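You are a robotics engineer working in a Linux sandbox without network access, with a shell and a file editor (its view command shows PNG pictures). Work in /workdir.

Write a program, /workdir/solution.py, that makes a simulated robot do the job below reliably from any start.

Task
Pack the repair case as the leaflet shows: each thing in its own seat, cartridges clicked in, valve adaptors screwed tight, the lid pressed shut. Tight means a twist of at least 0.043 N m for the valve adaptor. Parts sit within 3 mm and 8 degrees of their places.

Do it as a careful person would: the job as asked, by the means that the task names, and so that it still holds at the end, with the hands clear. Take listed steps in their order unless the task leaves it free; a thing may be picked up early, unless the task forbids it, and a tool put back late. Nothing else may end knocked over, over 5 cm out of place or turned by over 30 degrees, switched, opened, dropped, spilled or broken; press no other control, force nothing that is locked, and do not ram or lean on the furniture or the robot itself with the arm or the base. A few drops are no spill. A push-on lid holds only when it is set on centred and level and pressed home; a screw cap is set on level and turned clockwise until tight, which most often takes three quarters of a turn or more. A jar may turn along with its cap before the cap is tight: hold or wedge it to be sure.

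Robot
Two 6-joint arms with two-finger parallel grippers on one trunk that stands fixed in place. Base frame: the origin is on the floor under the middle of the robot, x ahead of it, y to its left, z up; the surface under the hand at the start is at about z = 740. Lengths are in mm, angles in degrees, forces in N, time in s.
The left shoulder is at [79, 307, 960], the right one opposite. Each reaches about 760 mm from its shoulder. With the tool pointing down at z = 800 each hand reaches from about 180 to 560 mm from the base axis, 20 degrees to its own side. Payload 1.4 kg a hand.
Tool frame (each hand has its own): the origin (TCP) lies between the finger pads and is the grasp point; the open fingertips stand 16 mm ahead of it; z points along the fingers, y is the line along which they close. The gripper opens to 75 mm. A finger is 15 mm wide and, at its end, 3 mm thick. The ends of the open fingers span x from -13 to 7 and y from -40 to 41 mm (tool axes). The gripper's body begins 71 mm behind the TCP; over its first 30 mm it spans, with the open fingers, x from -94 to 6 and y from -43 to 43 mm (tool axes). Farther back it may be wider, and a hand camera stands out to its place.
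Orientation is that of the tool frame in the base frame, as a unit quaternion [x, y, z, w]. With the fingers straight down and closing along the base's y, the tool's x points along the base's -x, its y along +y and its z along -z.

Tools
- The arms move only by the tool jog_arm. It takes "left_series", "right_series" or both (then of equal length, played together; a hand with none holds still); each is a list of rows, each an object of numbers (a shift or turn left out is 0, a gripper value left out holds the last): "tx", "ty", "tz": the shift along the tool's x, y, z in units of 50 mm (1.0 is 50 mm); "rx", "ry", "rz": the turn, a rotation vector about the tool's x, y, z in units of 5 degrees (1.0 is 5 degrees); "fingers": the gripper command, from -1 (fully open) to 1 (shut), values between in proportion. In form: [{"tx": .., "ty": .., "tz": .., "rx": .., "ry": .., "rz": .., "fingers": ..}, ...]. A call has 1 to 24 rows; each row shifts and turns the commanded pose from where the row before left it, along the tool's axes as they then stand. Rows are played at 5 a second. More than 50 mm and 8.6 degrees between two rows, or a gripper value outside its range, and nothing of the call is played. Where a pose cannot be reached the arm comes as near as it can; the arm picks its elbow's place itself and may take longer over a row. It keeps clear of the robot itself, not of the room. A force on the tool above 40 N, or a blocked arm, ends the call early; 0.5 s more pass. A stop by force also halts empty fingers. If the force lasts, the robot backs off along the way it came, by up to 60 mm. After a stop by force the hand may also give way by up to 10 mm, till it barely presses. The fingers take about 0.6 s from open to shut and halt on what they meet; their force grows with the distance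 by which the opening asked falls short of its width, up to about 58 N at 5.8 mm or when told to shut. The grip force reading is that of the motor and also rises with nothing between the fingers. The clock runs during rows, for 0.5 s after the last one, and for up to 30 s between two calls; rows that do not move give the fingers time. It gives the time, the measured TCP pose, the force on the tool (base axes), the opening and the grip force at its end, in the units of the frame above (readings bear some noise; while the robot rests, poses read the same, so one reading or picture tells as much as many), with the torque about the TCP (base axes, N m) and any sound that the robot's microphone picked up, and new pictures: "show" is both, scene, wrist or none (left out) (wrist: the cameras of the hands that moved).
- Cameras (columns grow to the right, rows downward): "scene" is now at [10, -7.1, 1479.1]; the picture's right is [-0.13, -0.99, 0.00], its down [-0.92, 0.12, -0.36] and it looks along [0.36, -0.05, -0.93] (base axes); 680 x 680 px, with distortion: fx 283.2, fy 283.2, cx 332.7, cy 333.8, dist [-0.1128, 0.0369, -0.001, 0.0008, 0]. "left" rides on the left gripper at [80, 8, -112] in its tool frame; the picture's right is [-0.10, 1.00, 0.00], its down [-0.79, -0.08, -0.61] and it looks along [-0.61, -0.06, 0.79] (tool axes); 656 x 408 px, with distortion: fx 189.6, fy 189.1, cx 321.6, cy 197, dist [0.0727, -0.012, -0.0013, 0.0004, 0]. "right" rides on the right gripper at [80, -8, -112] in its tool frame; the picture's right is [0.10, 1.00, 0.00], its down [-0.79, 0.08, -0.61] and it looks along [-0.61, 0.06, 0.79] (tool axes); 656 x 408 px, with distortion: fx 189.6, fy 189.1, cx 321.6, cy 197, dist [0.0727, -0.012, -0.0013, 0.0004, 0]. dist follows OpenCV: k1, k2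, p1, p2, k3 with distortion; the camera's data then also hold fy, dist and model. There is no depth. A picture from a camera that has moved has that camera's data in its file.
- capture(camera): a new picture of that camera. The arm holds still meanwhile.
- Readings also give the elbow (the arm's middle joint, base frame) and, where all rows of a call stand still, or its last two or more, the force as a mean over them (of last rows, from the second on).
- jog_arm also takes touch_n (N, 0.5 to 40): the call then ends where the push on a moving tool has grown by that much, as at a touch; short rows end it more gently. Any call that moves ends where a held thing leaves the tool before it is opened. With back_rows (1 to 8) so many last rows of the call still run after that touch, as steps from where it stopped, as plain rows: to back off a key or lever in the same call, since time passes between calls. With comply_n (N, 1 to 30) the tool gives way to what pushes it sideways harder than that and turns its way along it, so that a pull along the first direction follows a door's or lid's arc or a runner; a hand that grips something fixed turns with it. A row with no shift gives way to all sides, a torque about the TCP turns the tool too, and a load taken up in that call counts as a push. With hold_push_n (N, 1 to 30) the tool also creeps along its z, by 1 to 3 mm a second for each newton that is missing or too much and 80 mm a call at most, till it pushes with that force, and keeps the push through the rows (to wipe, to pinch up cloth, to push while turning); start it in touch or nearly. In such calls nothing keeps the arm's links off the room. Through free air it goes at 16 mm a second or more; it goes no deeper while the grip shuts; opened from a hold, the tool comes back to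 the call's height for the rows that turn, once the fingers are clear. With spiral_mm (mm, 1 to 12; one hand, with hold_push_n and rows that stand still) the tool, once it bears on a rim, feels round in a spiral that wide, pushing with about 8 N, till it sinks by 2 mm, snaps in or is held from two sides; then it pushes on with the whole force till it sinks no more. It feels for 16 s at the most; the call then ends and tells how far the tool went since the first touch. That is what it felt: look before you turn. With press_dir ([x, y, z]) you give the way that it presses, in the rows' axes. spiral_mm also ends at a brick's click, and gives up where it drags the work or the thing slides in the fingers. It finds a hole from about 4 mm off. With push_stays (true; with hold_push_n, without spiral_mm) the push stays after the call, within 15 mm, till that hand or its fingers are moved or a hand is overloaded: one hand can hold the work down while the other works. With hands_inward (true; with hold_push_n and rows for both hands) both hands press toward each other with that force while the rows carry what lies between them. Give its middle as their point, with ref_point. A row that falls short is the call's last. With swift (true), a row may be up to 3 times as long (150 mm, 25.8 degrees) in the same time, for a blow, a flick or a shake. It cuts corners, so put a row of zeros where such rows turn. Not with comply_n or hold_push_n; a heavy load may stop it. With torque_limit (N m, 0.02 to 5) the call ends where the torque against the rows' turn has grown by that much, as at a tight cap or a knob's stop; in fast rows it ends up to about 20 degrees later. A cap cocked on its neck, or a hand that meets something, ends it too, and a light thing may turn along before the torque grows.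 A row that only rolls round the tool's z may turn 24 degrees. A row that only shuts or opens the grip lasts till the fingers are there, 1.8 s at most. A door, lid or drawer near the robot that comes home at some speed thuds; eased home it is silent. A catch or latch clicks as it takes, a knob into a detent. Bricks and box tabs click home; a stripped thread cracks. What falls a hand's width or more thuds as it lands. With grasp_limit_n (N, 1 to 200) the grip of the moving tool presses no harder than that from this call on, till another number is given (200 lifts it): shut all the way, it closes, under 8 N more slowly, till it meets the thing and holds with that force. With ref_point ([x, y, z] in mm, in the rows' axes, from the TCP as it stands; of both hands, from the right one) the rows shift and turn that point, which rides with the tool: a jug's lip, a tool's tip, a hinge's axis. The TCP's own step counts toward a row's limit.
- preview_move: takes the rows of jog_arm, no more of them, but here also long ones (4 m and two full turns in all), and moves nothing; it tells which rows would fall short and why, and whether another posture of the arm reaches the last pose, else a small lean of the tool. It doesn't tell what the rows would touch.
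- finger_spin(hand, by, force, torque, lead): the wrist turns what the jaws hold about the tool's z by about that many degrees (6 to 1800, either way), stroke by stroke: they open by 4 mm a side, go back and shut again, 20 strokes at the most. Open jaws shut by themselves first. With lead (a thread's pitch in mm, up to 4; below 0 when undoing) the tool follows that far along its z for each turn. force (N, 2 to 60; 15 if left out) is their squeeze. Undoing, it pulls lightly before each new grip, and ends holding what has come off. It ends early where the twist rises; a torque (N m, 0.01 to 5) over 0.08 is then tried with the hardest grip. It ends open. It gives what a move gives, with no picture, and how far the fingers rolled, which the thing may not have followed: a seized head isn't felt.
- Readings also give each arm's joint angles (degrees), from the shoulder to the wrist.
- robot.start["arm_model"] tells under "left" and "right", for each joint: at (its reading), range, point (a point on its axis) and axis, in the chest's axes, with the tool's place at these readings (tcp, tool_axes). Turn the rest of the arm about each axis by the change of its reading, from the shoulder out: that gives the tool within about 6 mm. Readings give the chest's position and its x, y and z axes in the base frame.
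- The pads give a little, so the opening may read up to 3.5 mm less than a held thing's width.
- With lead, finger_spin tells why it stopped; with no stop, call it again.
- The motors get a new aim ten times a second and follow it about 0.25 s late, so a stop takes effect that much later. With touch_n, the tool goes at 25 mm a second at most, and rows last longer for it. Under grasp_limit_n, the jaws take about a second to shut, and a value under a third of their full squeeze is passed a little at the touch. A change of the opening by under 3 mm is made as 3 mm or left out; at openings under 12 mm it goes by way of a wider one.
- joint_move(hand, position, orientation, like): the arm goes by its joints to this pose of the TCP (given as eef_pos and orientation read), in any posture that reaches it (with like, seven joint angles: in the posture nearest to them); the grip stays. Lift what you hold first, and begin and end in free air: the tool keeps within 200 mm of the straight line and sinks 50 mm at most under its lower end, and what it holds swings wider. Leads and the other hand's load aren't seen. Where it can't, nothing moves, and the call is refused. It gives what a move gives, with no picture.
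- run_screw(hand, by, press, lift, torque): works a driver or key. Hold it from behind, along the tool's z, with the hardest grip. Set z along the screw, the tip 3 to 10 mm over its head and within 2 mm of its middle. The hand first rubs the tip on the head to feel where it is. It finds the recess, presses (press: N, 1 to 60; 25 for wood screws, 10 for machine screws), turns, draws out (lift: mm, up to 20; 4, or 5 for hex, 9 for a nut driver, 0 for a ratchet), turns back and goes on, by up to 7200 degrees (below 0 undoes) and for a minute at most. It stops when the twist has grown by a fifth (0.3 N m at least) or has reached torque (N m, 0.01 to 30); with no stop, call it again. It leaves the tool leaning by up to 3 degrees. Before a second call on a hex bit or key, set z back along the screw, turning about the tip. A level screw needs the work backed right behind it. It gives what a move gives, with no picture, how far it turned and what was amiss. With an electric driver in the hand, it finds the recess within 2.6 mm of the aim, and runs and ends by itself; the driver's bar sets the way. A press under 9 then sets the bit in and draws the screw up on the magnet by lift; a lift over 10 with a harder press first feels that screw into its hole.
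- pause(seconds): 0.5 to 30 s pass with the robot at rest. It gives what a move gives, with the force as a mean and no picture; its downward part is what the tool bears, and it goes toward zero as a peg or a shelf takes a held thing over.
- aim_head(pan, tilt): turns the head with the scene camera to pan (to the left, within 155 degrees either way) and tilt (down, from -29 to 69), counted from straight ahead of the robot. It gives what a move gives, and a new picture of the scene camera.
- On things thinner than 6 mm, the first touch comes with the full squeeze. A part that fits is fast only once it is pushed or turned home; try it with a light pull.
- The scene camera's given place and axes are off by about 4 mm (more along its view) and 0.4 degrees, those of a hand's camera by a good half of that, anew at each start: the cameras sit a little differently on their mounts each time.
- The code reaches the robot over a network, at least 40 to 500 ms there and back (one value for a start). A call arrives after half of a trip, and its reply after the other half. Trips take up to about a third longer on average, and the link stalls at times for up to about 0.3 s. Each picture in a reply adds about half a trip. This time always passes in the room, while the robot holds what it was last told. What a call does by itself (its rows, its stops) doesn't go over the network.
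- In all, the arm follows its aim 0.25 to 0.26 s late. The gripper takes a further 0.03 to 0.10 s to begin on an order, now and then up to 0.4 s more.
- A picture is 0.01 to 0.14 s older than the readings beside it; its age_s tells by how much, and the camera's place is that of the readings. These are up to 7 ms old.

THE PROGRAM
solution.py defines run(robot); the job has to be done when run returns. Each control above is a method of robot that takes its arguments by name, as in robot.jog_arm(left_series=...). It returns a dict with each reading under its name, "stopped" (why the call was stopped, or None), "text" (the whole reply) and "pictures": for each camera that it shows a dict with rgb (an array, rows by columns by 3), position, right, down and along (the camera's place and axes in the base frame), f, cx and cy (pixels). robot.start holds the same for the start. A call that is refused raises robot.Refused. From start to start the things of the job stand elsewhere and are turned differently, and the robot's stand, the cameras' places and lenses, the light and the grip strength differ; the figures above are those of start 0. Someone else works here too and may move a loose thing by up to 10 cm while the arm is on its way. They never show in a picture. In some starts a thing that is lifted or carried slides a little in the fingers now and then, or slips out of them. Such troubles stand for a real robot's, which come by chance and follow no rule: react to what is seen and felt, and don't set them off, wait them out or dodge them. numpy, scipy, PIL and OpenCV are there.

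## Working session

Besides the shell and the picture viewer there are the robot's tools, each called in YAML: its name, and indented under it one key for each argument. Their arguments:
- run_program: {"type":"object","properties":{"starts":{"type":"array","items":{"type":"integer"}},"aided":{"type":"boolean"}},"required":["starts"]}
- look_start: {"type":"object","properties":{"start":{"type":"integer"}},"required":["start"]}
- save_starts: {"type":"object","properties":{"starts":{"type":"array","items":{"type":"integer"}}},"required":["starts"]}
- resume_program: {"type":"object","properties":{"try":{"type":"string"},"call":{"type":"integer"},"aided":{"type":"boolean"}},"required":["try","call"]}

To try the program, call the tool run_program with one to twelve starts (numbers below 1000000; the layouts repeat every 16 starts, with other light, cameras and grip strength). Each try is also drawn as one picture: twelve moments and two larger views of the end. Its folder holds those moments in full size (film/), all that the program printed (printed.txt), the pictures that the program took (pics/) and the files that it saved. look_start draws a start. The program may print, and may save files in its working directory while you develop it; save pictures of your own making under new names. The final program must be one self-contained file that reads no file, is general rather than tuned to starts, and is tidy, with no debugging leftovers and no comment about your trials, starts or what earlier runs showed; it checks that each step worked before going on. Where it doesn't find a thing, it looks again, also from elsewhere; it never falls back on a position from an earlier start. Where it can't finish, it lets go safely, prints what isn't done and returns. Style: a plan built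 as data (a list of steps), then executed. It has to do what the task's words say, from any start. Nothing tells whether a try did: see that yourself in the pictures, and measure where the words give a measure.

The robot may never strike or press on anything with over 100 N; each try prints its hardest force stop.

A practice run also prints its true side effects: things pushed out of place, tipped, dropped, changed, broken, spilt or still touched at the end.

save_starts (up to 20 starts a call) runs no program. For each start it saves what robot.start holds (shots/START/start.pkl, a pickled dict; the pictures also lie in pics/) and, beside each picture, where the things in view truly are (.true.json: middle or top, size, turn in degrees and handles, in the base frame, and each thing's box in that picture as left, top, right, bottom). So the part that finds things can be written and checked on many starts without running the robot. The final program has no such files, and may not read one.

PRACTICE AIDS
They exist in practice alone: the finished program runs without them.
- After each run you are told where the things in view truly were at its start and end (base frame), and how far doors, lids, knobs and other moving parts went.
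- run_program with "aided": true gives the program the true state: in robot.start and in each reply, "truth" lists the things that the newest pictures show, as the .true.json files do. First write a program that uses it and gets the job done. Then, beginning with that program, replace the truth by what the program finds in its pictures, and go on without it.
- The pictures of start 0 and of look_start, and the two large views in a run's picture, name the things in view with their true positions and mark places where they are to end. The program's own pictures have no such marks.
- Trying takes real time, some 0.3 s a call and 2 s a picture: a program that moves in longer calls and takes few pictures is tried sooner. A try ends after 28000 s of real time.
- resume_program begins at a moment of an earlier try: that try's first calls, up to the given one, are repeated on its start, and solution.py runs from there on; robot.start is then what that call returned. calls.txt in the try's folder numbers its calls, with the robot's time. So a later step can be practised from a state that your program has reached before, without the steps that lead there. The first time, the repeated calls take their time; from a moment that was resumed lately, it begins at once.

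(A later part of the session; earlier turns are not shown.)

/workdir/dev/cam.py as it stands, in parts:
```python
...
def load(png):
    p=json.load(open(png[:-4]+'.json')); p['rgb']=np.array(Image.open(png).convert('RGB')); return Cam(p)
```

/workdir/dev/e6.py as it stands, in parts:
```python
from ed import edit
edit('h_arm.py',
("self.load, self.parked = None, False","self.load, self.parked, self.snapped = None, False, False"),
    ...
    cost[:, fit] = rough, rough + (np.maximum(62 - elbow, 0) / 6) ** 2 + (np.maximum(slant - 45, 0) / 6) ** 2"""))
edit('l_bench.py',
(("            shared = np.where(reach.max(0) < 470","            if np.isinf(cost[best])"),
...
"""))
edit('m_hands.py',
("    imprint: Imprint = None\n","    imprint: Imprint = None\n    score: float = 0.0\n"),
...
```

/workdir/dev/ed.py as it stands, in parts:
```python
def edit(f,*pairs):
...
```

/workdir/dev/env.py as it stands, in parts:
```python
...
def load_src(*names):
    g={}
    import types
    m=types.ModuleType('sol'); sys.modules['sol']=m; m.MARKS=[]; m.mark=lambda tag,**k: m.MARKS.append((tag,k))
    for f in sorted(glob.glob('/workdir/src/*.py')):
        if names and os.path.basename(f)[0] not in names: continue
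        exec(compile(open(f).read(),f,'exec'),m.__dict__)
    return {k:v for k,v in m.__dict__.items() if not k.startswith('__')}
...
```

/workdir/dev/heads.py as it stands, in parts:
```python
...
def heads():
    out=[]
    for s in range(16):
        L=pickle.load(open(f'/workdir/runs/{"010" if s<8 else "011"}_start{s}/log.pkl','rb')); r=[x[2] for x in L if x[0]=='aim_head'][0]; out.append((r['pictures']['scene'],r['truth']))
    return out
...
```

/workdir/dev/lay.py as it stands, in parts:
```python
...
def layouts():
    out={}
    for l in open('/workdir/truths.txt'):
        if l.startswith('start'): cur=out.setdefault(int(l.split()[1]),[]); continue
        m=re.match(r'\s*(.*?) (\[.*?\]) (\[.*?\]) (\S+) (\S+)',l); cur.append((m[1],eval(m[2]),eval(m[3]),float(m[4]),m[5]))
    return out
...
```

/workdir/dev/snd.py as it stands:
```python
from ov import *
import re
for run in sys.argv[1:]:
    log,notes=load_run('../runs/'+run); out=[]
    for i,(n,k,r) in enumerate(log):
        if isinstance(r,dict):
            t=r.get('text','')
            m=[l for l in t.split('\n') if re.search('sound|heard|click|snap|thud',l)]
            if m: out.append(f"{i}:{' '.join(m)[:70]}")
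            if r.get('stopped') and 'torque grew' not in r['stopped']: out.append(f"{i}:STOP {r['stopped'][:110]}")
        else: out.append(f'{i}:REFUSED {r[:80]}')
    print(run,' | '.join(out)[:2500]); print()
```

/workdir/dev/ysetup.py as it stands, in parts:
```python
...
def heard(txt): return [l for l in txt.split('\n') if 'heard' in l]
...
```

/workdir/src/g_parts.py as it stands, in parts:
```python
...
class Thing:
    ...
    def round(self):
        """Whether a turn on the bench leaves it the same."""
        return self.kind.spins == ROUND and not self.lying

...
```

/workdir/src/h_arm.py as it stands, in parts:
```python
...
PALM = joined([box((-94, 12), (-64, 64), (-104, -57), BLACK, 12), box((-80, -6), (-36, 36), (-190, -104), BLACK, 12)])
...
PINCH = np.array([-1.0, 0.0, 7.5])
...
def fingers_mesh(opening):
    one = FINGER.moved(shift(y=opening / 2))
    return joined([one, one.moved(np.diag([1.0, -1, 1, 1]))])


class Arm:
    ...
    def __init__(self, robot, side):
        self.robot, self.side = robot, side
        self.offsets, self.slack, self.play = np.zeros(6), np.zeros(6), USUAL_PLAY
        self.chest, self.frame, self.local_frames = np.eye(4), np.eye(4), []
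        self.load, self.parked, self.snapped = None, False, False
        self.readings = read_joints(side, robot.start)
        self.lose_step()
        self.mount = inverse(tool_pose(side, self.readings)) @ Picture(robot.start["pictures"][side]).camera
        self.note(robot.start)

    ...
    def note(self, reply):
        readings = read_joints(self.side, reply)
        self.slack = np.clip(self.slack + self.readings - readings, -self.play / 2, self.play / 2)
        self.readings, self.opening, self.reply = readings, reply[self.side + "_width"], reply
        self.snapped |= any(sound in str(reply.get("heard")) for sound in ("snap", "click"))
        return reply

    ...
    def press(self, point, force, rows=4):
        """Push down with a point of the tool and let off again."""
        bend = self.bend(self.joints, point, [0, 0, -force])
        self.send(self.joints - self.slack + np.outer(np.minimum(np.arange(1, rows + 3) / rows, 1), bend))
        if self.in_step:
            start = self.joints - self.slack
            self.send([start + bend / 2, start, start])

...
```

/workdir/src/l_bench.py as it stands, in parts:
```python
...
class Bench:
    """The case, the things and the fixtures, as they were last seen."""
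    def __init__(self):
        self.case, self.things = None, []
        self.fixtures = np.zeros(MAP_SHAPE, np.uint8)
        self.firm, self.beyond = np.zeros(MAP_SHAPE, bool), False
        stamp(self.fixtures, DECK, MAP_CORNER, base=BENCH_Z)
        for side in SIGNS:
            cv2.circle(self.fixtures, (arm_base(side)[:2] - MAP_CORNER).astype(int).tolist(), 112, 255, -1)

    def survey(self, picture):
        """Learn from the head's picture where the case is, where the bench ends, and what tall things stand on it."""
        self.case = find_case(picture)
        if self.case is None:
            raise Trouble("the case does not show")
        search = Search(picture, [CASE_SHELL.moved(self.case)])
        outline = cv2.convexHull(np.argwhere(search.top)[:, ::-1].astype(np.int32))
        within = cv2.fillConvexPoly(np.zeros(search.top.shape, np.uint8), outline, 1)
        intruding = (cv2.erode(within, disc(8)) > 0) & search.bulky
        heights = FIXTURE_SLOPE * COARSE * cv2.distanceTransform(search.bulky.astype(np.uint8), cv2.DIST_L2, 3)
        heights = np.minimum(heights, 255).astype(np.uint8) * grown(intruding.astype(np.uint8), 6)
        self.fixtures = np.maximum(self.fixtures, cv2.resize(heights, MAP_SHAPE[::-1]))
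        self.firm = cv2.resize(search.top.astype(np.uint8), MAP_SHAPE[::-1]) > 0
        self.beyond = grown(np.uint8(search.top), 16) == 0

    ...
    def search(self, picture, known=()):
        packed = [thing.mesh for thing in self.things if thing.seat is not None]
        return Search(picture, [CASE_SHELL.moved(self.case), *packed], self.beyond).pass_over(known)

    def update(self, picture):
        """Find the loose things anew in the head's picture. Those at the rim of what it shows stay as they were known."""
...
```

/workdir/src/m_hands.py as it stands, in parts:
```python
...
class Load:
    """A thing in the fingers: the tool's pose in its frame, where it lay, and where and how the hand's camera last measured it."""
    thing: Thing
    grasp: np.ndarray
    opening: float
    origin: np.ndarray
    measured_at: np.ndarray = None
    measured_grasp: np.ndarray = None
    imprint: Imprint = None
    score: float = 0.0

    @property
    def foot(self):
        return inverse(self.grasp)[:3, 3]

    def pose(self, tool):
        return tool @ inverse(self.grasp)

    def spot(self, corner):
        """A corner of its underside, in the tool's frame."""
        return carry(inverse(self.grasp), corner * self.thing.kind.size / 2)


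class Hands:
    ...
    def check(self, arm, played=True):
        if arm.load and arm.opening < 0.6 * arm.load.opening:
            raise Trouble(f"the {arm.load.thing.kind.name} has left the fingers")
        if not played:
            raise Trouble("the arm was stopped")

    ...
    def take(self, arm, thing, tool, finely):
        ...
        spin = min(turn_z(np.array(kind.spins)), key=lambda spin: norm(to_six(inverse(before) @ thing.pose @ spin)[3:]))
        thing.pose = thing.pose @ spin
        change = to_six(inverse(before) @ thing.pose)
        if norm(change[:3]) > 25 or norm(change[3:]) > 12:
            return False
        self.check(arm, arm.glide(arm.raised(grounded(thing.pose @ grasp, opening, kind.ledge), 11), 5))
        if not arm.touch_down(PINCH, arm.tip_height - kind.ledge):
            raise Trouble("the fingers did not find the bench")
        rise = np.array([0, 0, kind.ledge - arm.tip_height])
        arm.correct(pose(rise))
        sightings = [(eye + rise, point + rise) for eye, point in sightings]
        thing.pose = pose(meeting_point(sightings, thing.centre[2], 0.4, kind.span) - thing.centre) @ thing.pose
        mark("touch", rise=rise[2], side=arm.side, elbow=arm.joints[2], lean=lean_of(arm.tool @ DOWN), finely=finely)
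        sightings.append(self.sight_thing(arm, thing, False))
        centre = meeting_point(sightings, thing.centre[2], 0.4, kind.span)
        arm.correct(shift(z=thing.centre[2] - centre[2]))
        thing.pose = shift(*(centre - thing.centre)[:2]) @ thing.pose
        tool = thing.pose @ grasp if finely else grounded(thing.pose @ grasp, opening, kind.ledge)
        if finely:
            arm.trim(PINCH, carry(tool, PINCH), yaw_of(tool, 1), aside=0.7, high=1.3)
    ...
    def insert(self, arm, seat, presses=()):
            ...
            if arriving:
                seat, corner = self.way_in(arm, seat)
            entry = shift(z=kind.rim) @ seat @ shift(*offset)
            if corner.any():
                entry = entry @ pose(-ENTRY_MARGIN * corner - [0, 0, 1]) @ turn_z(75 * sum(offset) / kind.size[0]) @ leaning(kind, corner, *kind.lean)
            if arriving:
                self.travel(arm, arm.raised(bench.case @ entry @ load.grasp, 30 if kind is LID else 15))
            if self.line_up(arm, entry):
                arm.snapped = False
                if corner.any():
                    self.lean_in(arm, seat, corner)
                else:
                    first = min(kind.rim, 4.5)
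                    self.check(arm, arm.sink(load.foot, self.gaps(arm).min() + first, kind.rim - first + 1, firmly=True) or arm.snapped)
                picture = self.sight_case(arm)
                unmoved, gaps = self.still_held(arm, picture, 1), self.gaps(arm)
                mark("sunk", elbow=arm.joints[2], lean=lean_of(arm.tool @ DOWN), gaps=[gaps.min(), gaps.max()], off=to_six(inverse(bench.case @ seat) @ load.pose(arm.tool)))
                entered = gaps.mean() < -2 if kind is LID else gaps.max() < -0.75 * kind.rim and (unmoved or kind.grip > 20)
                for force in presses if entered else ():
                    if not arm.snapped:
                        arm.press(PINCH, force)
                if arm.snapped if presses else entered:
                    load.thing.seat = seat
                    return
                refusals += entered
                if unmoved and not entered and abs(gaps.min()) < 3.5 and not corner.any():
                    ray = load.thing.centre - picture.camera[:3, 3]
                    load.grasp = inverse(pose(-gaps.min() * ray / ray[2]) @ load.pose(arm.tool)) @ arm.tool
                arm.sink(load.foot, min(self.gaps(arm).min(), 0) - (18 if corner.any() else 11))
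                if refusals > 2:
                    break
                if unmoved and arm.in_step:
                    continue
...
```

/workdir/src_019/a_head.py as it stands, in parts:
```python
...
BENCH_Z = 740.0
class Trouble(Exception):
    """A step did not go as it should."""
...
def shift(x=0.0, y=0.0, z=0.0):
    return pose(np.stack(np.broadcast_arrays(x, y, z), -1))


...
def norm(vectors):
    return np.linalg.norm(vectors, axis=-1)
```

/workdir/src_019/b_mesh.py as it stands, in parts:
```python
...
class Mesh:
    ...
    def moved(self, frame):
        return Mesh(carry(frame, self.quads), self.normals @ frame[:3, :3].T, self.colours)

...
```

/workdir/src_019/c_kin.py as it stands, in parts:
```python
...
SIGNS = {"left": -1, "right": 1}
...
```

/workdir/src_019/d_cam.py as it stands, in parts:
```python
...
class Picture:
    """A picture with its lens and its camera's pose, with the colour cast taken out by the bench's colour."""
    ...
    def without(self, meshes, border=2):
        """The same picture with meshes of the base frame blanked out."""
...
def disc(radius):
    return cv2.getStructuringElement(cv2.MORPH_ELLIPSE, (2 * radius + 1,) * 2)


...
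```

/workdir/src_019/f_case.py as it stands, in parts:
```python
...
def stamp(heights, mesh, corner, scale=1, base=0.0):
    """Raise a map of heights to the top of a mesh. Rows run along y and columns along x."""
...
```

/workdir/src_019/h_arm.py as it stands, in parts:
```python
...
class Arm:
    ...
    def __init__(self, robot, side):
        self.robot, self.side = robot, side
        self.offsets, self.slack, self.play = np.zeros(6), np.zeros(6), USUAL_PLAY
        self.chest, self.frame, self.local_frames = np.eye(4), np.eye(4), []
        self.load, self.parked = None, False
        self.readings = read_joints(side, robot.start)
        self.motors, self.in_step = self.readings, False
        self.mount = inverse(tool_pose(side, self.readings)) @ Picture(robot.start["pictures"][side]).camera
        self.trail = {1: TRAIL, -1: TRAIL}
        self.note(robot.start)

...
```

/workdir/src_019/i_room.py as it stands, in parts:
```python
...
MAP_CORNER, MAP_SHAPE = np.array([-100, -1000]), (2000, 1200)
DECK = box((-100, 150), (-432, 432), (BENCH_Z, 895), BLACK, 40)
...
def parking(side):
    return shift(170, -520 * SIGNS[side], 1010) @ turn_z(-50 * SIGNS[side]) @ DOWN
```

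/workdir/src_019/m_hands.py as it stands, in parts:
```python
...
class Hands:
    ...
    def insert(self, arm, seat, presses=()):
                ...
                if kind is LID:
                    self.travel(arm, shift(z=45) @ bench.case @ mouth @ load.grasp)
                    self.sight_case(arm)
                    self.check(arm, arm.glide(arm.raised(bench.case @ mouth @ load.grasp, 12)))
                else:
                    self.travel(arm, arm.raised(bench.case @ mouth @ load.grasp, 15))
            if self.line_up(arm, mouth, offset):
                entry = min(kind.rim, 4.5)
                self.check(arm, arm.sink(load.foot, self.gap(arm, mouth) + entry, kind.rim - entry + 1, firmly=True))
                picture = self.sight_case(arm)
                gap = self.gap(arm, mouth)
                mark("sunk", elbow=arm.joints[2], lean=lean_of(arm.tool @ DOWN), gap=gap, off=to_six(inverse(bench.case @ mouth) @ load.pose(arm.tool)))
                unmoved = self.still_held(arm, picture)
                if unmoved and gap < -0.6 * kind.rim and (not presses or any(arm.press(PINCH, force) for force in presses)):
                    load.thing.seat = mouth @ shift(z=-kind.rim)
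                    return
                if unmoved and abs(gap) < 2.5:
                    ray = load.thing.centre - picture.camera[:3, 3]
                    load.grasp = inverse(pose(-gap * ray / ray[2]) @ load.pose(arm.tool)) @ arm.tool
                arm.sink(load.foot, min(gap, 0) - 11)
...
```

```bash
cd /workdir; cat src/f_case.py | head -60; cat dev/yrun.py dev/wrap.py dev/dry.py build.sh
```

```text
# ---------------------------------------------------------------- the case

CASE_HALF = (144.0, 87.0)
FLOOR, WALL_TOP, WALL_THICK = 6.0, 14.4, 2.8
CASE_GREY, BLACK = (130, 130, 130), (42, 42, 42)
LEVER_SEATS = [(-75.9, -1.9), (-75.9, 29.1), (-75.9, 60.0)]
CLIP_XS, CLIP_YS = (24.1, 60.1), (57.3, 19.2)
PAD_SEATS = [(36.1, -49.9), (62.0, -49.9)]
CELL_SEATS = [(117.8, 63.9), (117.8, 37.0)]
STUDS = [(120.6, 7.7), (120.6, -22.9)]
TAPE_SEAT, TIN_SEAT, KEY_SEAT = (-107.8, -50.8), (-51.9, -50.9), (-1.85, -53.8)
HEAD_SEAT, GLUE_SEAT, CHALK_SEAT = (91.9, -20.9), (93.0, -59.9), (123.9, -61.9)


def case_mesh():
    def ring(place, inner, top, thick=2.6):
        return tube(inner, inner + thick, (FLOOR, top), CASE_GREY).moved(shift(*place))

    half_x, half_y = (half - WALL_THICK for half in CASE_HALF)
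    wall = fence(half_x, half_y, WALL_THICK, (1.5, WALL_TOP), CASE_GREY)
    inner = (np.abs(wall.quads[..., :2]).max(1) < [half_x + 0.1, half_y + 0.1]).all(1)
    wall.quads[inner, :, 2] = np.maximum(wall.quads[inner, :, 2], FLOOR)
    clip = joined([box((-3.6, 3.6), ys, (FLOOR, top), BLACK)
                   for ys, top in (((-12.15, 12.15), 7.6), ((12.15, 14.05), 21.6), ((-14.05, -12.15), 21.6))])
    parts = [wall, ring(TAPE_SEAT, 0, 15.6, 10.9), ring(TIN_SEAT, 19.6, 10.5), ring(KEY_SEAT, 0, 19.8, 3.7),
             ring(HEAD_SEAT, 9.7, 13.1), ring(GLUE_SEAT, 10.6, 13.0)]
    parts += [fence(52.7, 8.7, 2.55, (FLOOR, 10.1), CASE_GREY).moved(shift(*seat)) for seat in LEVER_SEATS]
    parts += [fence(6.25, 21.85, 2.55, (FLOOR, 10.5), CASE_GREY).moved(shift(*seat)) for seat in PAD_SEATS]
    parts += [clip.moved(shift(x, y)) for x in CLIP_XS for y in CLIP_YS]
    parts += [ring(seat, 6.75, 15.0) for seat in (*CELL_SEATS, CHALK_SEAT)]
    parts += [ring(seat, 0, 8.5, 5.5) for seat in STUDS]
    parts += [tube(0, 2.35, (8.5, 17.5), (165, 165, 165)).moved(shift(*seat)) for seat in STUDS]
    mesh = joined(parts)
    return mesh.only(mesh.normals[:, 2] > -0.5)


def stamp(heights, mesh, corner, scale=1, base=0.0):
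    """Raise a map of heights to the top of a mesh. Rows run along y and columns along x."""
    tops = mesh.quads[..., 2].max(1) - base
    faces = np.flatnonzero(mesh.normals[:, 2] > 0.05)
    layer = np.zeros_like(heights)
    for face in faces[np.argsort(tops[faces])]:
        outline = np.rint((mesh.quads[face, :, :2] - corner) * scale * 16).astype(np.int32)
        cv2.fillConvexPoly(layer, outline, float(tops[face]), cv2.LINE_8, 4)
    np.maximum(heights, layer, out=heights)


def case_painter(mesh):
    """A function that paints the case on the bench, with its floor darker near the ribs."""
    corner, heights = np.array([-160, -100]), np.zeros((800, 1280), np.float32)
    stamp(heights, mesh, corner, 4, FLOOR)
    shade = np.exp(-0.35 * cv2.GaussianBlur(np.minimum(heights / 4, 1), (0, 0), 12)
                   - 0.55 * cv2.GaussianBlur(np.minimum(heights / 12, 1), (0, 0), 17))
    sight_lines = {}

    def paint(picture, view, margin):
        drawing = draw(picture, mesh.moved(view), margin)
        if drawing is None:
            return None
        lens = picture.matrix.tobytes()


# ================= dev: go on after failed steps
import traceback as _tb2
ONLY = None
def run(robot):
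    packer = Packer(robot)
    for step in PLAN:
        if len(robot.log) > 2300: print('BUDGET', step.text); break
        if ONLY and not any(w in step.text for w in ONLY): continue
        try:
            ok = packer.carry_out(step)
            if not ok:
                print('FAILED', step.text); packer.recover(step)
        except Exception:
            print('CRASH', step.text, _tb2.format_exc()[-700:])
            try: packer.recover(step)
            except Exception: print('CRASH2', _tb2.format_exc()[-400:])
        mark('state', things=np.array([[list(KINDS).index(t.kind.name), *t.centre, t.seat is not None] for t in packer.bench.things]).reshape(-1, 5), case=packer.bench.case)


# ================= dev wrapper
import pickle as _pk, time as _tm, traceback as _tb
def _small(r):
    if not r.get('pictures'): return r
    return {**r,'pictures':{n:{**d,'rgb':cv2.imencode('.jpg',np.ascontiguousarray(np.asarray(d['rgb'])[...,2::-1]),[cv2.IMWRITE_JPEG_QUALITY,90,cv2.IMWRITE_JPEG_SAMPLING_FACTOR,cv2.IMWRITE_JPEG_SAMPLING_FACTOR_444])[1].tobytes()} for n,d in r['pictures'].items()}}
class _Log:
    def __init__(s,r): s._r=r; s.start=r.start; s.Refused=r.Refused; s.log=[('start',{},r.start)]; s.tag=''
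    def __getattr__(s,name):
        def f(**k):
            try: out=getattr(s._r,name)(**k)
            except s.Refused as e: s.log.append((name,k,str(e))); raise
            s.log.append((name,k,_small(out))); return out
        return f
NOTES=[]
def mark(tag,**k): NOTES.append((tag,len(_ROBOT.log)-1,k))
_run=run
def run(robot):
    global _ROBOT
    _ROBOT=_Log(robot); t=_tm.time()
    try: _run(_ROBOT)
    except Exception: print(_tb.format_exc()[-1500:])
    finally:
        _pk.dump(_ROBOT.log,open('log.pkl','wb')); _pk.dump(NOTES,open('notes.pkl','wb')); print('real',round(_tm.time()-t),'cpu',round(_tm.process_time()))
from heads import *
import numpy as np,time,copy
G=load_src(); globals().update(G); np.set_printoptions(precision=0,suppress=True)
from lay import layouts
LAY=layouts()
NM={'rim tape':'rim tape','patch tin':'patch tin','brake pad':'brake pad','marking chalk':'chalk','glue pot':'glue pot','lamp cell':'lamp cell','gas cartridge':'cartridge','tyre lever':None}
if not os.path.exists('dry.pkl'):
    out={}
    for s,(d,T) in enumerate(heads()):
        P=Picture(d).without([m.moved(parking(a)) for a in SIGNS for m in (PALM,fingers_mesh(75))],7); B=Bench(); B.survey(P); B.update(P)
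        for n,p,sz,yaw,tilt in LAY[s]:
            if n in NM and all(norm(t.centre[:2]-p[:2])>20 for t in B.things):
                k=KINDS[NM[n]] if NM[n] else [k for k in B.missing() if 'lever' in k.name][0]; B.things.append(Thing(k,shift(p[0],p[1],740)@turn_z(yaw+90*('pad' in n))))
        for k in B.missing(): print(s,'missing',k.name)
        out[s]=(B.case,cv2.imencode('.png',B.fixtures)[1],cv2.imencode('.png',B.firm.astype('u1'))[1],[(t.kind.name,t.pose) for t in B.things])
    pickle.dump(out,open('dry.pkl','wb'))
D=pickle.load(open('dry.pkl','rb'))
class R: start=pickle.load(open('../shots/0/start.pkl','rb'))
def short(k): return k.name.split()[0 if 'lever' in k.name else -1][:3]
class Mock(Hands):
    def head_picture(s): pass
    def seek(s,k): pass
    def take(s,arm,t,tool,finely):
        arm.load=Load(t,inverse(t.pose)@tool,10,t.pose); s.o.append(f"{short(t.kind)}:{arm.side[0]}{lean_of(tool@DOWN):.0f}"); s.n+=1; return True
    def set_down(s,arm,tool,rest): arm.load.thing.pose=rest; arm.load=None; s.o[-1]+='>'
    def insert(s,arm,seat,presses=()):
        t=arm.load.thing; t.seat,c=s.way_in(arm,seat); t.pose=s.bench.case@t.seat; e=arm.solve(t.pose@arm.load.grasp)[2]; s.o[-1]+=f'/{e:.0f}'*int(e<62)
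    def let_go(s,arm): t=arm.load.thing; arm.load=None; return t
    def sight_packed(s,a,t): pass
    def draw_back(s,a): pass
    def drag_case(s,arm,grasp,goal): s.o.append(f"DRAG{arm.side[0]}{lean_of(grasp@DOWN):.0f}{np.r_[(goal-s.bench.case)[:2,3],wrapped(yaw_of(goal)-yaw_of(s.bench.case))]}"); s.bench.move_case(goal)
    def draw_in(s,p,t): s.o.append(f"PULL{short(t.kind)}{t.centre[:2]}{p.arm.side[0]}{lean_of(p.tool@DOWN):.0f}/{p.arm.solve(p.tool)[2]:.0f}{p.way[:2]}"); t.pose=pose(p.way)@t.pose; return True
    def screw_tight(s,t):
        g=shift(*t.seat[:2,3],30)@turn_z(np.array(ROUND))@DOWN@shift(1); s.o[-1]+='~%d'%max(stroke_steps(a,s.bench.case@g,s.bench.terrain(t)).max() for a in s.arms)
        for a in s.arms: a.load=None
def setup(s):
    P=Packer(R); H=P.hands=Mock(R); H.o=[]; H.n=0; B=P.bench=H.bench; P.arms=H.arms
    B.case,f,m,th=D[s]; B.fixtures=cv2.imdecode(f,0); B.firm=cv2.imdecode(m,0)>0; B.things=[Thing(KINDS[n],p) for n,p in th]; B.update=lambda p:None
    return P,H,B
if __name__=='__main__':
  for s in map(int,sys.argv[1:]) if sys.argv[1:] else range(16):
    P,H,B=setup(s); t0=time.time()
    for st in PLAN[1:]:
        try: st.action(P,*st.arguments)
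        except Trouble as e: H.o.append(f'!!{st.text}: {e}!!'); [setattr(a,'load',None) for a in H.arms]
    print(s,f'{time.time()-t0:.0f}s n={H.n}',' '.join(H.o),flush=True)
#!/bin/bash
# usage: build.sh [dev files...]  (no args: final build)
cd /workdir
if [ $# -eq 0 ]; then cat src/*.py > solution.py; else cat src/*.py "$@" dev/wrap.py > solution.py; fi
python3 -c "import ast;ast.parse(open('/workdir/solution.py').read())" && wc -l solution.py
python3 dev/lint.py
```

```bash
cd /workdir/dev; cat ed.py heads.py mp.py far.py; python3 snd.py ../runs/021_start5 ../runs/021_start13 2>&1 | cut -c1-200 | head -50
```

```text
def edit(f,*pairs):
    f=f if f[0]=='/' else '/workdir/src/'+f
    s=open(f).read()
    for a,b in pairs:
        if isinstance(a,tuple):
            i=s.index(a[0]); j=s.index(a[1],i) if a[1] else len(s); s=s[:i]+b+s[j:]
        else:
            assert s.count(a)==1,(f,a,s.count(a)); s=s.replace(a,b)
    open(f,'w').write(s)
from env import *
def heads():
    out=[]
    for s in range(16):
        L=pickle.load(open(f'/workdir/runs/{"010" if s<8 else "011"}_start{s}/log.pkl','rb')); r=[x[2] for x in L if x[0]=='aim_head'][0]; out.append((r['pictures']['scene'],r['truth']))
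    return out
if __name__=='__main__':
    globals().update(load_src())
    ims=[]
    for d,T in heads():
        P=Picture(d); x,y=np.mgrid[1050:50:-4,900:-900:-4]; ims.append(sample(P.rgb,P.pixels(carry(inverse(P.camera),np.stack([x,y,0*x+740],-1)))))
    montage(ims,4,'../v/a.png')
    out=pickle.load(open('../runs/010_start7/out.pkl','rb')); seen={}
    for y,yaw,tilt,x,txt,q in out: seen.setdefault((y,yaw,tilt),[]).append((x,txt))
    for k,v in seen.items():
        bad=[(x,t) for x,t in v if 'every row' not in t]; good=[x for x,t in v if 'every row' in t]; print(k,round(min(good)) if good else None, max(bad)[1][:110].replace('\n',' ') if bad else '')
from dry import *
def mapimg(B):
    t=B.terrain().tight; img=np.dstack([np.minimum(t*3.,255),np.minimum(t*1.,255)+60*B.firm,60*B.firm]).clip(0,255).astype('u1')
    img=np.ascontiguousarray(img[250:1750,100:1050].transpose(1,0,2)[::-1,::-1]); return cv2.resize(img,None,fx=.42,fy=.42,interpolation=cv2.INTER_AREA)
if __name__=='__main__':
    T=[]
    for s in map(int,sys.argv[1:]):
        P,H,B=setup(s); im=mapimg(B); cv2.putText(im,str(s),(5,20),0,.6,(255,255,0)); T.append(im)
    montage(T,2,'/workdir/v/ov.png')
from dry import *
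for s in range(16):
    P,H,B=setup(s); bare=Terrain(B.fixtures,[CASE_MESH.moved(B.case)]); o=[]
    for t in B.things:
        g,gc=grasps_of(t.kind); sp=turn_z(np.reshape(t.kind.spins,(-1,1,1)))
        c=[rated(a,grounded(t.pose@sp@g,t.kind.width,t.kind.ledge),t.kind.width_for(g)+12,bare)[0].min() for a in P.arms]
        if min(c)>11:
            e=cv2.distanceTransform(B.firm.astype('u1'),cv2.DIST_L2,3)
            o.append(f"{short(t.kind)}{'L'*int(t.lying)}{t.centre[:2]} r{reaches(t.centre).min():.0f} yaw{wrapped(yaw_of(t.pose,2*int(t.lying))-angle_of(*(t.centre-arm_base(list(SIGNS)[reaches(t.centre).argmin()]))[1::-1]),180):.0f} c{min(c):.0f} edge{on_map(e,t.centre):.0f}")
    print(s,' | '.join(o))
../runs/021_start5 352:heard: snap | 381:heard: snap | 1041:heard: snap | 1041:STOP stopped in row 9 (right hand): the arm was blocked; the commanded pose is now the measured one

../runs/021_start13 165:heard: snap | 195:heard: thud, thud | 197:heard: pop | 322:heard: snap | 355:STOP stopped in row 6 (right hand): the force on the tool passed its limit at 44 N (the readings ar
```

```bash
cd /workdir/dev; cat > e7.py <<'EOF'
from ed import edit
edit('h_arm.py',
("        self.load, self.parked, self.snapped = None, False, False\n","        self.load, self.parked = None, False\n"),
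("""        self.snapped |= any(sound in str(reply.get("heard")) for sound in ("snap", "click"))
""","""        if self.load and any(sound in str(reply.get("heard")) for sound in ("snap", "click")):
            self.load.thing.seat = self.load.catch
"""))
edit('m_hands.py',
('''    """A thing in the fingers: the tool's pose in its frame, where it lay, and where and how the hand's camera last measured it."""
''','''    """A thing in the fingers: the tool's pose in its frame, where it lay, where and how the hand's camera last
    measured it, and the seat that has caught it once a snap is heard."""
'''),
("    score: float = 0.0\n\n    @property\n    def foot","    score: float = 0.0\n    catch: np.ndarray = None\n\n    @property\n    def foot"),
("""        if not played:
            raise Trouble("the arm was stopped")""","""        if not played and (arm.load is None or arm.load.thing.seat is None):
            raise Trouble("the arm was stopped")"""),
("        rise = np.array([0, 0, kind.ledge - arm.tip_height])\n","""        rise = np.array([0, 0, kind.ledge - arm.tip_height])
        if norm(rise) > 14:
            raise Trouble("the fingers came down on something")
"""),
("""                arm.snapped = False
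""","""                load.catch = seat if presses else None
"""),
("firmly=True) or arm.snapped)\n","firmly=True))\n                if load.thing.seat is not None:\n                    return\n"),
("""                    if not arm.snapped:
                        arm.press(PINCH, force)
                if arm.snapped if presses else entered:
                    load.thing.seat = seat
                    return
""","""                    if load.thing.seat is None:
                        arm.press(PINCH, force)
                if entered and not presses:
                    load.thing.seat = seat
                if load.thing.seat is not None:
                    return
"""))
edit('l_bench.py',
("        stamp(self.fixtures, DECK, MAP_CORNER, base=BENCH_Z)\n","        stamp(self.fixtures, DECK.moved(shift(10)), MAP_CORNER, base=BENCH_Z)\n"),
("        intruding = (cv2.erode(within, disc(8)) > 0) & search.bulky\n","        intruding = (cv2.erode(within, disc(8)) > 0) & search.bulky & (np.cumsum(search.top, axis=1) > 12)\n"))
EOF
python3 e7.py; rm dry.pkl; time python3 mp.py 0 7 10 15 2 4
```

```text
7 missing valve adaptor
real	3m45.490s
user	3m47.098s
sys	0m1.540s
```

View /workdir/v/ov.png

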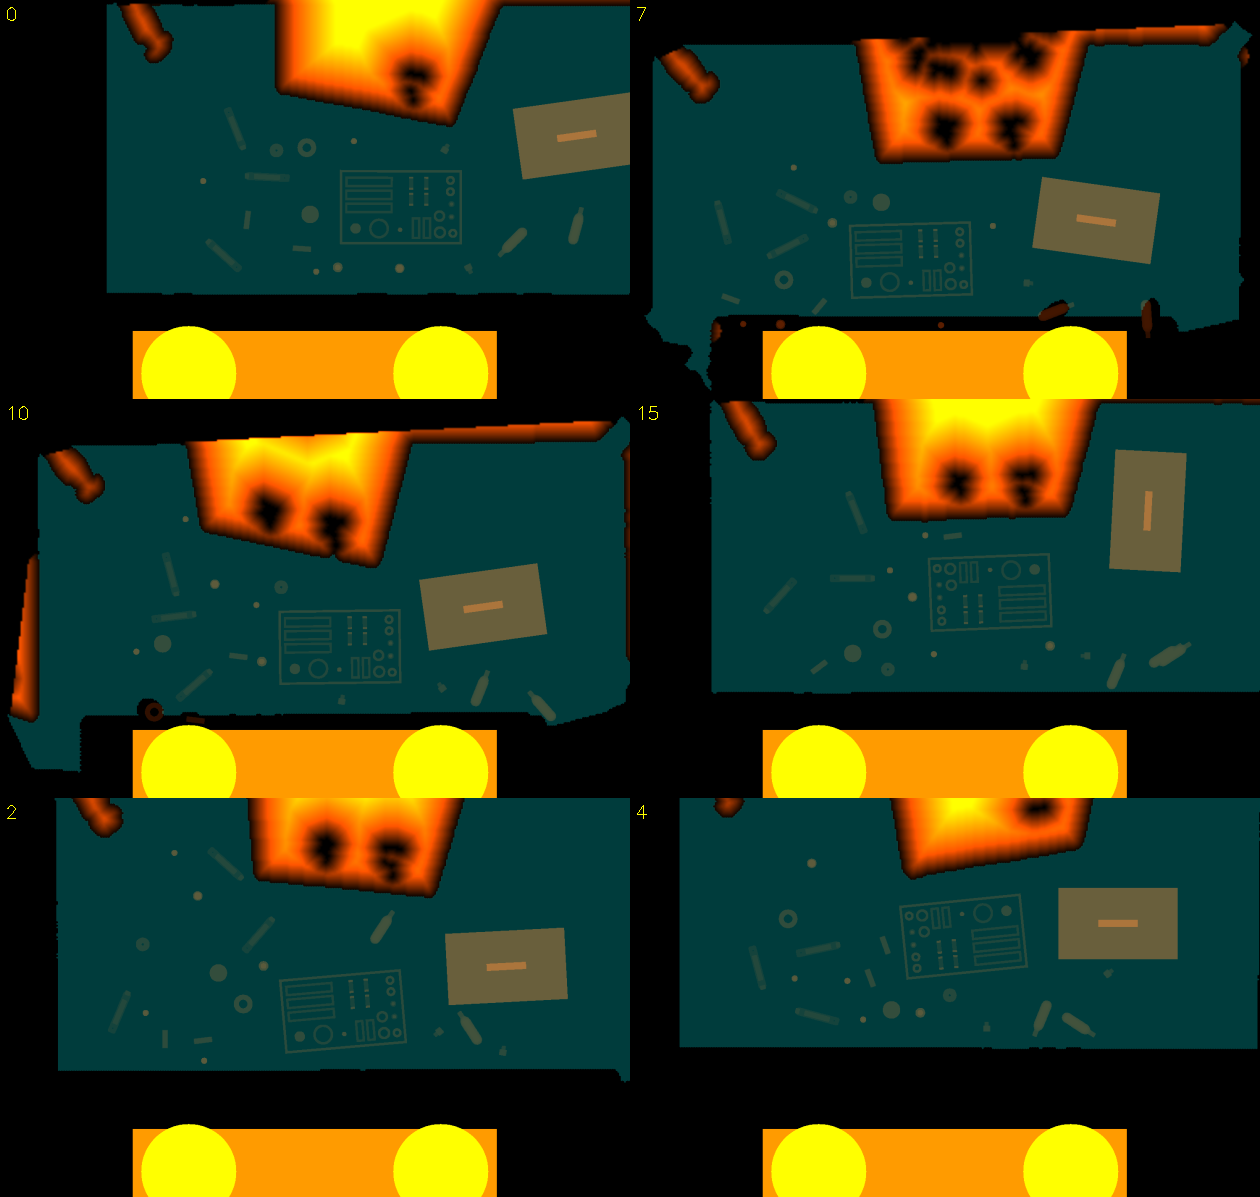

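```bash
cd /workdir/dev; cat > e8.py <<'EOF'
from ed import edit
edit('l_bench.py',
("& search.bulky & (np.cumsum","& ~search.top & (np.cumsum"),
("cv2.distanceTransform(search.bulky.astype(np.uint8), cv2.DIST_L2, 3)","cv2.distanceTransform(np.uint8(~search.top), cv2.DIST_L2, 3)"))
EOF
python3 e8.py; cat > dry2.py <<'EOF'
# refresh only the fixtures in dry.pkl
from heads import *
G=load_src(); globals().update(G)
D=pickle.load(open('dry.pkl','rb'))
for s,(d,T) in enumerate(heads()):
    P=Picture(d).without([m.moved(parking(a)) for a in SIGNS for m in (PALM,fingers_mesh(75))],7); B=Bench(); G['find_case']=lambda p:D[s][0]
    Bench.survey.__globals__['find_case']=G['find_case']; B.survey(P)
    D[s]=(D[s][0],cv2.imencode('.png',B.fixtures)[1],cv2.imencode('.png',B.firm.astype('u1'))[1],D[s][3])
pickle.dump(D,open('dry.pkl','wb'))
EOF
time python3 dry2.py; (python3 dry.py 7 10 15 1 > /tmp/d1.txt &  python3 dry.py 0 2 4 14 > /tmp/d2.txt; wait); cat /tmp/d1.txt /tmp/d2.txt; python3 far.py
```

```text
7 16s n=18 gre:l0 yel:l0 blu:l0 car:r0/54 lid:r0> PULLcar[ 209. -265.]r0/148[122. -44.] car:r0 key:l0 tin:l0 tap:l0 pad:l0 pad:l30 ada:r45> ada:r0~15 !!screw on valve adaptor 2: the valve adaptor does not show!! cel:r0 cel:l0 hea:l0 PULLcha[175.   9.]r44/93[100. -84.] !!stand in chalk: the chalk is out of reach!! PULLpot[177. 391.]l44/128[100. -84.] pot:l0 lid:r8
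10 21s n=25 hea:r0> ada:r30> DRAGl0[ -9.  -0. -12.] gre:l0> gre:l0 yel:l0 blu:l0/60 car:r0 car:r8> car:r0 key:l0 tin:l0 tap:l30 pad:l0 PULLpad[185. 284.]l44/134[85. 31.] pad:l0/61 ada:r0~15 ada:r23> ada:r0~15 cel:l0> cel:r0 cel:l30> cel:r0 hea:r0 cha:l0/58 pot:l0 lid:r0
15 26s n=30 cha:l0> hea:r0> ada:r30> DRAGr0[-79. -27.  24.] gre:l38> gre:r15 yel:l23> yel:r23 blu:l23> blu:r23 car:r0 !!click in cartridge 2: the cartridge is out of reach!! key:r0 tin:l0> tin:r0 tap:l0> tap:r0 pad:l0> pad:r0 pad:r38> pad:r0 ada:l0~15 ada:r30> ada:r0~15 cel:l0 cel:l38> cel:r0 hea:r0 cha:l0 pot:l0 lid:r45> lid:r0
1 17s n=28 hea:r0> pad:l0> DRAGr0[-69.  22.   0.] PULLgre[761. 143.]l56/34[-65. 113.] gre:l45> gre:l38/53 yel:l30/45 blu:l15> blu:r30 car:r0 car:r0 key:l38> key:r8 tin:l0> tin:r8 tap:r15 pad:l0> pad:r0 pad:r45> pad:r0 ada:r30> ada:r0~15 ada:r30> ada:r0~15 cel:l0 cel:l0 hea:r0 cha:l0/62 pot:l8/62 lid:r0
0 23s n=31 gre:l30> gre:l30/51 yel:l0> yel:r8 blu:l0> blu:r0 car:r0 car:r8 key:l23> key:r0 tin:r0 tap:l30> tap:r0 pad:r0 pad:l0> pad:r0 ada:r0> ada:r30> ada:r0~15 ada:r15> ada:r30> ada:r0~15 cel:r0 cel:r30> cel:r0 hea:r0 cha:l0> cha:r0 pot:r0 PULLlid[ 626. -624.]r0/27[-100.   84.] lid:r15> lid:r0
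2 32s n=29 tap:l0> hea:l0> DRAGl0[-16.  97. -12.] gre:l30> gre:l8 PULLyel[792. 212.]l60/41[-122.  -44.] PULLyel[670. 167.]l32/35[-85.  31.] yel:l8 blu:l0/59 car:r0> car:r15 car:r38> car:r8 key:l23 tin:l0 tap:l0 pad:l0 pad:l0 ada:r45> ada:r0~15 ada:r0> ada:r30> ada:r0~15 cel:l23> cel:r0 PULLcel[819. 334.]l76/34[-130.    0.] cel:l38> cel:r0 hea:l0 cha:l0 pot:l45> pot:r0 lid:r15
4 42s n=35 cel:l0> cha:l0> hea:l0> tin:l0> key:l0> pad:l15> blu:r53> pad:l23> PULLyel[590. 301.]l0/61[-100.  -84.] PULLyel[490. 218.]r44/42[-100.  -84.] yel:r23> DRAGr0[-149.  195.    0.] gre:l8 yel:r15/46 blu:r15/59 car:r0> car:l23 car:r0> car:l23 key:l0 tin:l0/58 tap:l30> tap:l15/58 pad:l8 pad:l15 ada:r0> ada:l30> ada:l0~15 ada:r15> ada:r30> ada:l0~15 cel:l0 cel:l0 hea:l0 cha:l0 PULLpot[794. 317.]l64/41[-130.    0.] pot:l30> pot:l0 PULLlid[ 651. -413.]r0/46[-130.    0.] lid:r45/45
14 19s n=28 tap:r0> car:r0> ada:r0> DRAGr0[-157.  -13.    0.] gre:l30> gre:l38/52 PULLyel[687. 209.]l32/33[-122.  -44.] yel:l0> yel:l30/45 blu:l30/56 car:r0 car:r0 key:l0> key:r0 tin:r15 tap:r0 pad:r45> pad:r0 pad:l23/58 ada:r38> ada:r0~15 ada:r23> ada:r0~15 cel:l0 cel:l0 hea:l0/60 cha:l0/60 pot:l8/61 lid:r45> lid:r0
0 lid[ 626. -624.] r652 yaw-52 cinf edge257
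1 gre[761. 143.] r718 yaw51 cinf edge130
2 yel[792. 212.] r737 yaw55 cinf edge62 | cel[819. 334.] r760 yaw-3 cinf edge145
3 
4 lid[ 651. -413.] r601 yaw-79 cinf edge207 | pot[794. 317.] r734 yaw-1 cinf edge204
5 pad[739. 227.] r683 yaw-81 c13 edge92
6 
7 car[ 209. -265.] r153 yaw-82 cinf edge0 | pot[177. 391.] r148 yaw58 cinf edge0 | cha[175.   9.] r313 yaw-74 cinf edge0
8 
9 gre[697. 140.] r657 yaw74 cinf edge195
10 pad[185. 284.] r126 yaw-90 cinf edge0
11 
12 
13 
14 yel[687. 209.] r634 yaw-82 cinf edge89
15 
real	0m16.959s
user	0m17.872s
sys	0m0.540s
```

```bash
cd /workdir/dev; python3 - <<'EOF'
import pickle
out=pickle.load(open('../runs/010_start7/out.pkl','rb')); seen={}
for y,yaw,tilt,x,txt,q in out: seen.setdefault((y,yaw,tilt),[]).append((x,txt))
for k,v in seen.items():
    bad=[(x,t) for x,t in v if 'every row' not in t]; good=[x for x,t in v if 'every row' in t]; print(k,round(min(good)) if good else None, max(bad)[1][:150].replace('\n',' ') if bad else '')
EOF
grep -n "preview" -B12 -A6 y2.py y1.py 2>/dev/null | head -60; python3 - <<'EOF'
from lay import layouts
L=layouts()
for s in range(16):
    o=[(n,[round(v) for v in p[:2]],round(yaw)) for n,p,sz,yaw,tilt in L[s] if p[0]<235]
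    print(s,o)
EOF
```

```text
(-450, 0, 0) 172 right hand would fall short: row 3 (row 3: the arm would meet the robot's body; short by 4.0 mm and 0.0 degrees; no clear posture reaches the last pos
(-450, 0, -20) 154 right hand would fall short: row 3 (row 3: the arm would meet the robot's body; short by 7.0 mm and 0.0 degrees; no clear posture reaches the last pos
(-450, 0, -38) None right hand would fall short: row 1, 2 (row 1: joint 4 at its end (1 is at the shoulder); short by 115.0 mm and 27.0 degrees; another posture of the ar
(-450, 45, 0) 213 right hand would fall short: row 3 (row 3: the arm would meet the robot's body; short by 4.0 mm and 0.0 degrees; no clear posture reaches the last pos
(-450, 90, 0) 258 right hand would fall short: row 3 (row 3: joint 6 at its end (1 is at the shoulder); short by 6.0 mm and 0.0 degrees; no clear posture reaches the la
(-450, -90, 0) 123 
(-450, 60, -25) 209 right hand would fall short: row 3 (row 3: the arm would meet the robot's body; short by 4.0 mm and 0.0 degrees; no clear posture reaches the last pos
(-450, 115, 0) None right hand would fall short: row 1, 2, 3 (row 1: joint 6 at its end (1 is at the shoulder); short by 26.0 mm and 18.0 degrees; no clear posture reache
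(-450, 0, 25) 206 right hand would fall short: row 3 (row 3: the arm would meet the robot's body; short by 3.0 mm and 0.0 degrees; no clear posture reaches the last pos
(-300, 0, 0) 206 right hand would fall short: row 3 (row 3: the arm would meet the robot's body; short by 4.0 mm and 0.0 degrees; no clear posture reaches the last pos
(-300, 0, -20) 154 right hand would fall short: row 3 (row 3: the arm would meet the robot's body; short by 7.0 mm and 0.0 degrees; no clear posture reaches the last pos
(-300, 0, -38) None right hand would fall short: row 1, 2 (row 1: joint 4 at its end (1 is at the shoulder); short by 109.0 mm and 21.0 degrees; another posture of the ar
(-300, 45, 0) 213 right hand would fall short: row 3 (row 3: the arm would meet the robot's body; short by 4.0 mm and 0.0 degrees; no clear posture reaches the last pos
(-300, 90, 0) 227 right hand would fall short: row 3 (row 3: the arm would meet the robot's body; short by 5.0 mm and 0.0 degrees; no clear posture reaches the last pos
(-300, -90, 0) 227 right hand would fall short: row 3 (row 3: the arm would meet the robot's body; short by 5.0 mm and 0.0 degrees; no clear posture reaches the last pos
(-300, 60, -25) 209 right hand would fall short: row 3 (row 3: the arm would meet the robot's body; short by 4.0 mm and 0.0 degrees; no clear posture reaches the last pos
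(-300, 115, 0) 258 right hand would fall short: row 3 (row 3: the arm would meet the robot's body; short by 7.0 mm and 0.0 degrees; no clear posture reaches the last pos
(-300, 0, 25) 309 right hand would fall short: row 3 (row 3: the arm would meet the robot's body; short by 4.0 mm and 0.0 degrees; no clear posture reaches the last pos
(-100, 0, 0) 168 right hand would fall short: row 3 (row 3: the arm would meet the robot's body; short by 5.0 mm and 0.0 degrees; no clear posture reaches the last pos
(-100, 0, -20) None right hand would fall short: row 1 (row 1: joint 4 at its end (1 is at the shoulder); short by 23.0 mm and 3.0 degrees; another posture of the arm rea
(-100, 0, -38) None right hand would fall short: row 1, 2 (row 1: joint 4 at its end (1 is at the shoulder); short by 142.0 mm and 18.0 degrees; another posture of the ar
(-100, 45, 0) 213 right hand would fall short: row 3 (row 3: the arm would meet the robot's body; short by 4.0 mm and 0.0 degrees; no clear posture reaches the last pos
(-100, 90, 0) 227 right hand would fall short: row 3 (row 3: the arm would meet the robot's body; short by 5.0 mm and 0.0 degrees; no clear posture reaches the last pos
(-100, -90, 0) None right hand would fall short: row 2, 3 (row 2: joint 6 at its end (1 is at the shoulder); short by 25.0 mm and 0.0 degrees; no clear posture reaches th
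(-100, 60, -25) None right hand would fall short: row 1, 2 (row 1: joint 4 at its end (1 is at the shoulder); short by 70.0 mm and 16.0 degrees; another posture of the arm
(-100, 115, 0) 258 right hand would fall short: row 3 (row 3: the arm would meet the robot's body; short by 7.0 mm and 0.0 degrees; no clear posture reaches the last pos
(-100, 0, 25) 306 right hand would fall short: row 3 (row 3: the arm would meet the robot's body; short by 7.0 mm and 0.0 degrees; no clear posture reaches the last pos
y1.py-6-        a.follow(np.linspace(a.joints,goal,14)[1:]); print(s,(a.joints-goal).round(1),a.in_step)
y1.py-7-    robot.aim_head(pan=0,tilt=60); mark('head')
y1.py-8-    if robot.start['truth'] and abs([t for t in robot.start['truth'] if 'case' in str(t)][0]['centre'][0]-326)<2:
y1.py-9-        a=arms['right']; out=[]
y1.py-10-        for y in(-450,-300,-100):
y1.py-11-          for yaw,tilt in((0,0),(0,-20),(0,-38),(45,0),(90,0),(-90,0),(60,-25),(115,0),(0,25)):
y1.py-12-            lo,hi=120,340; 
y1.py-13-            for it in range(6):
y1.py-14-                x=(lo+hi)/2; T=shift(x,y,757)@turn_z(yaw)@turn_y(-tilt)@DOWN; via=shift(380,y,900)@turn_z(yaw)@turn_y(-tilt)@DOWN; low=shift(340,y,757)@turn_z(yaw)@turn_y(-tilt)@DOWN
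y1.py-15-                rows=[]; cur=a.aim
y1.py-16-                for g in(via,low,T):
y1.py-17-                    rows.append(dict(zip(("tx","ty","tz","rx","ry","rz"),(to_six(inverse(cur)@g)/[50,50,50,5,5,5]).tolist()))); cur=g
y1.py:18:                r=robot.preview_move(right_series=rows); txt=r['text']; out.append((y,yaw,tilt,x,txt,joints_for('right',T)))
y1.py-19-                if 'short' in txt or 'would' in txt: lo=x
y1.py-20-                else: hi=x
y1.py-21-        _pk.dump(out,open('out.pkl','wb')); print(out[0][4][:600]); print(out[1][4][:600])
0 []
1 []
2 []
3 [('patch tin', [207, 135], 160)]
4 []
5 []
6 []
7 [('brake pad', [217, 297], -130), ('brake pad', [233, 508], 162), ('gas cartridge', [190, -481], -176), ('gas cartridge', [209, -265], -69), ('glue pot', [177, 391], 96), ('lamp cell', [178, 480], -47), ('marking chalk', [175, 9], 38)]
8 []
9 []
10 [('brake pad', [185, 284], 173), ('gas cartridge', [212, -541], 42), ('rim tape', [204, 382], -95)]
11 [('gas cartridge', [230, -213], -120), ('lamp cell', [226, 92], 27)]
12 []
13 []
14 []
15 []
```

look_start:
  start: 7

```text
time_s: 0.0
left_eef_pos: [279.8, 406.6, 953.4]
left_orientation: [0.009, 1.0, 0.006, -0.002]
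left_ft_force: [0.4, -0.1, -0.2]
left_moment: [-0.01, -0.01, -0.04]
left_width: 75.1
left_grip_force: 0.0
left_joint angles: [-21.5, 3.0, 0.0, 107.7, 69.3, 90.7, -22.5]
left_elbow: [91.1, 312.0, 1223.8]
right_eef_pos: [269.5, 29.7, 955.8]
right_orientation: [-0.011, 1.0, 0.002, 0.004]
right_ft_force: [0.6, 0.5, 0.0]
right_moment: [0.0, -0.04, 0.05]
right_width: 75.1
right_grip_force: 0.0
right_joint angles: [52.6, 32.8, 0.0, 67.6, 79.2, 90.2, 51.3]
right_elbow: [159.0, -170.2, 1181.7]
chest position: [-0.1, 0.0, 959.9]
chest axes: [[1.0, 0.0, 0.0], [0.0, 1.0, 0.0], [0.0, 0.0, 1.0]]
head pan, tilt: [-0.2, 68.8]
pictures: runs/022_start7/pics/000_scene.png, runs/022_start7/pics/000_right.png, runs/022_start7/pics/000_left.png
```

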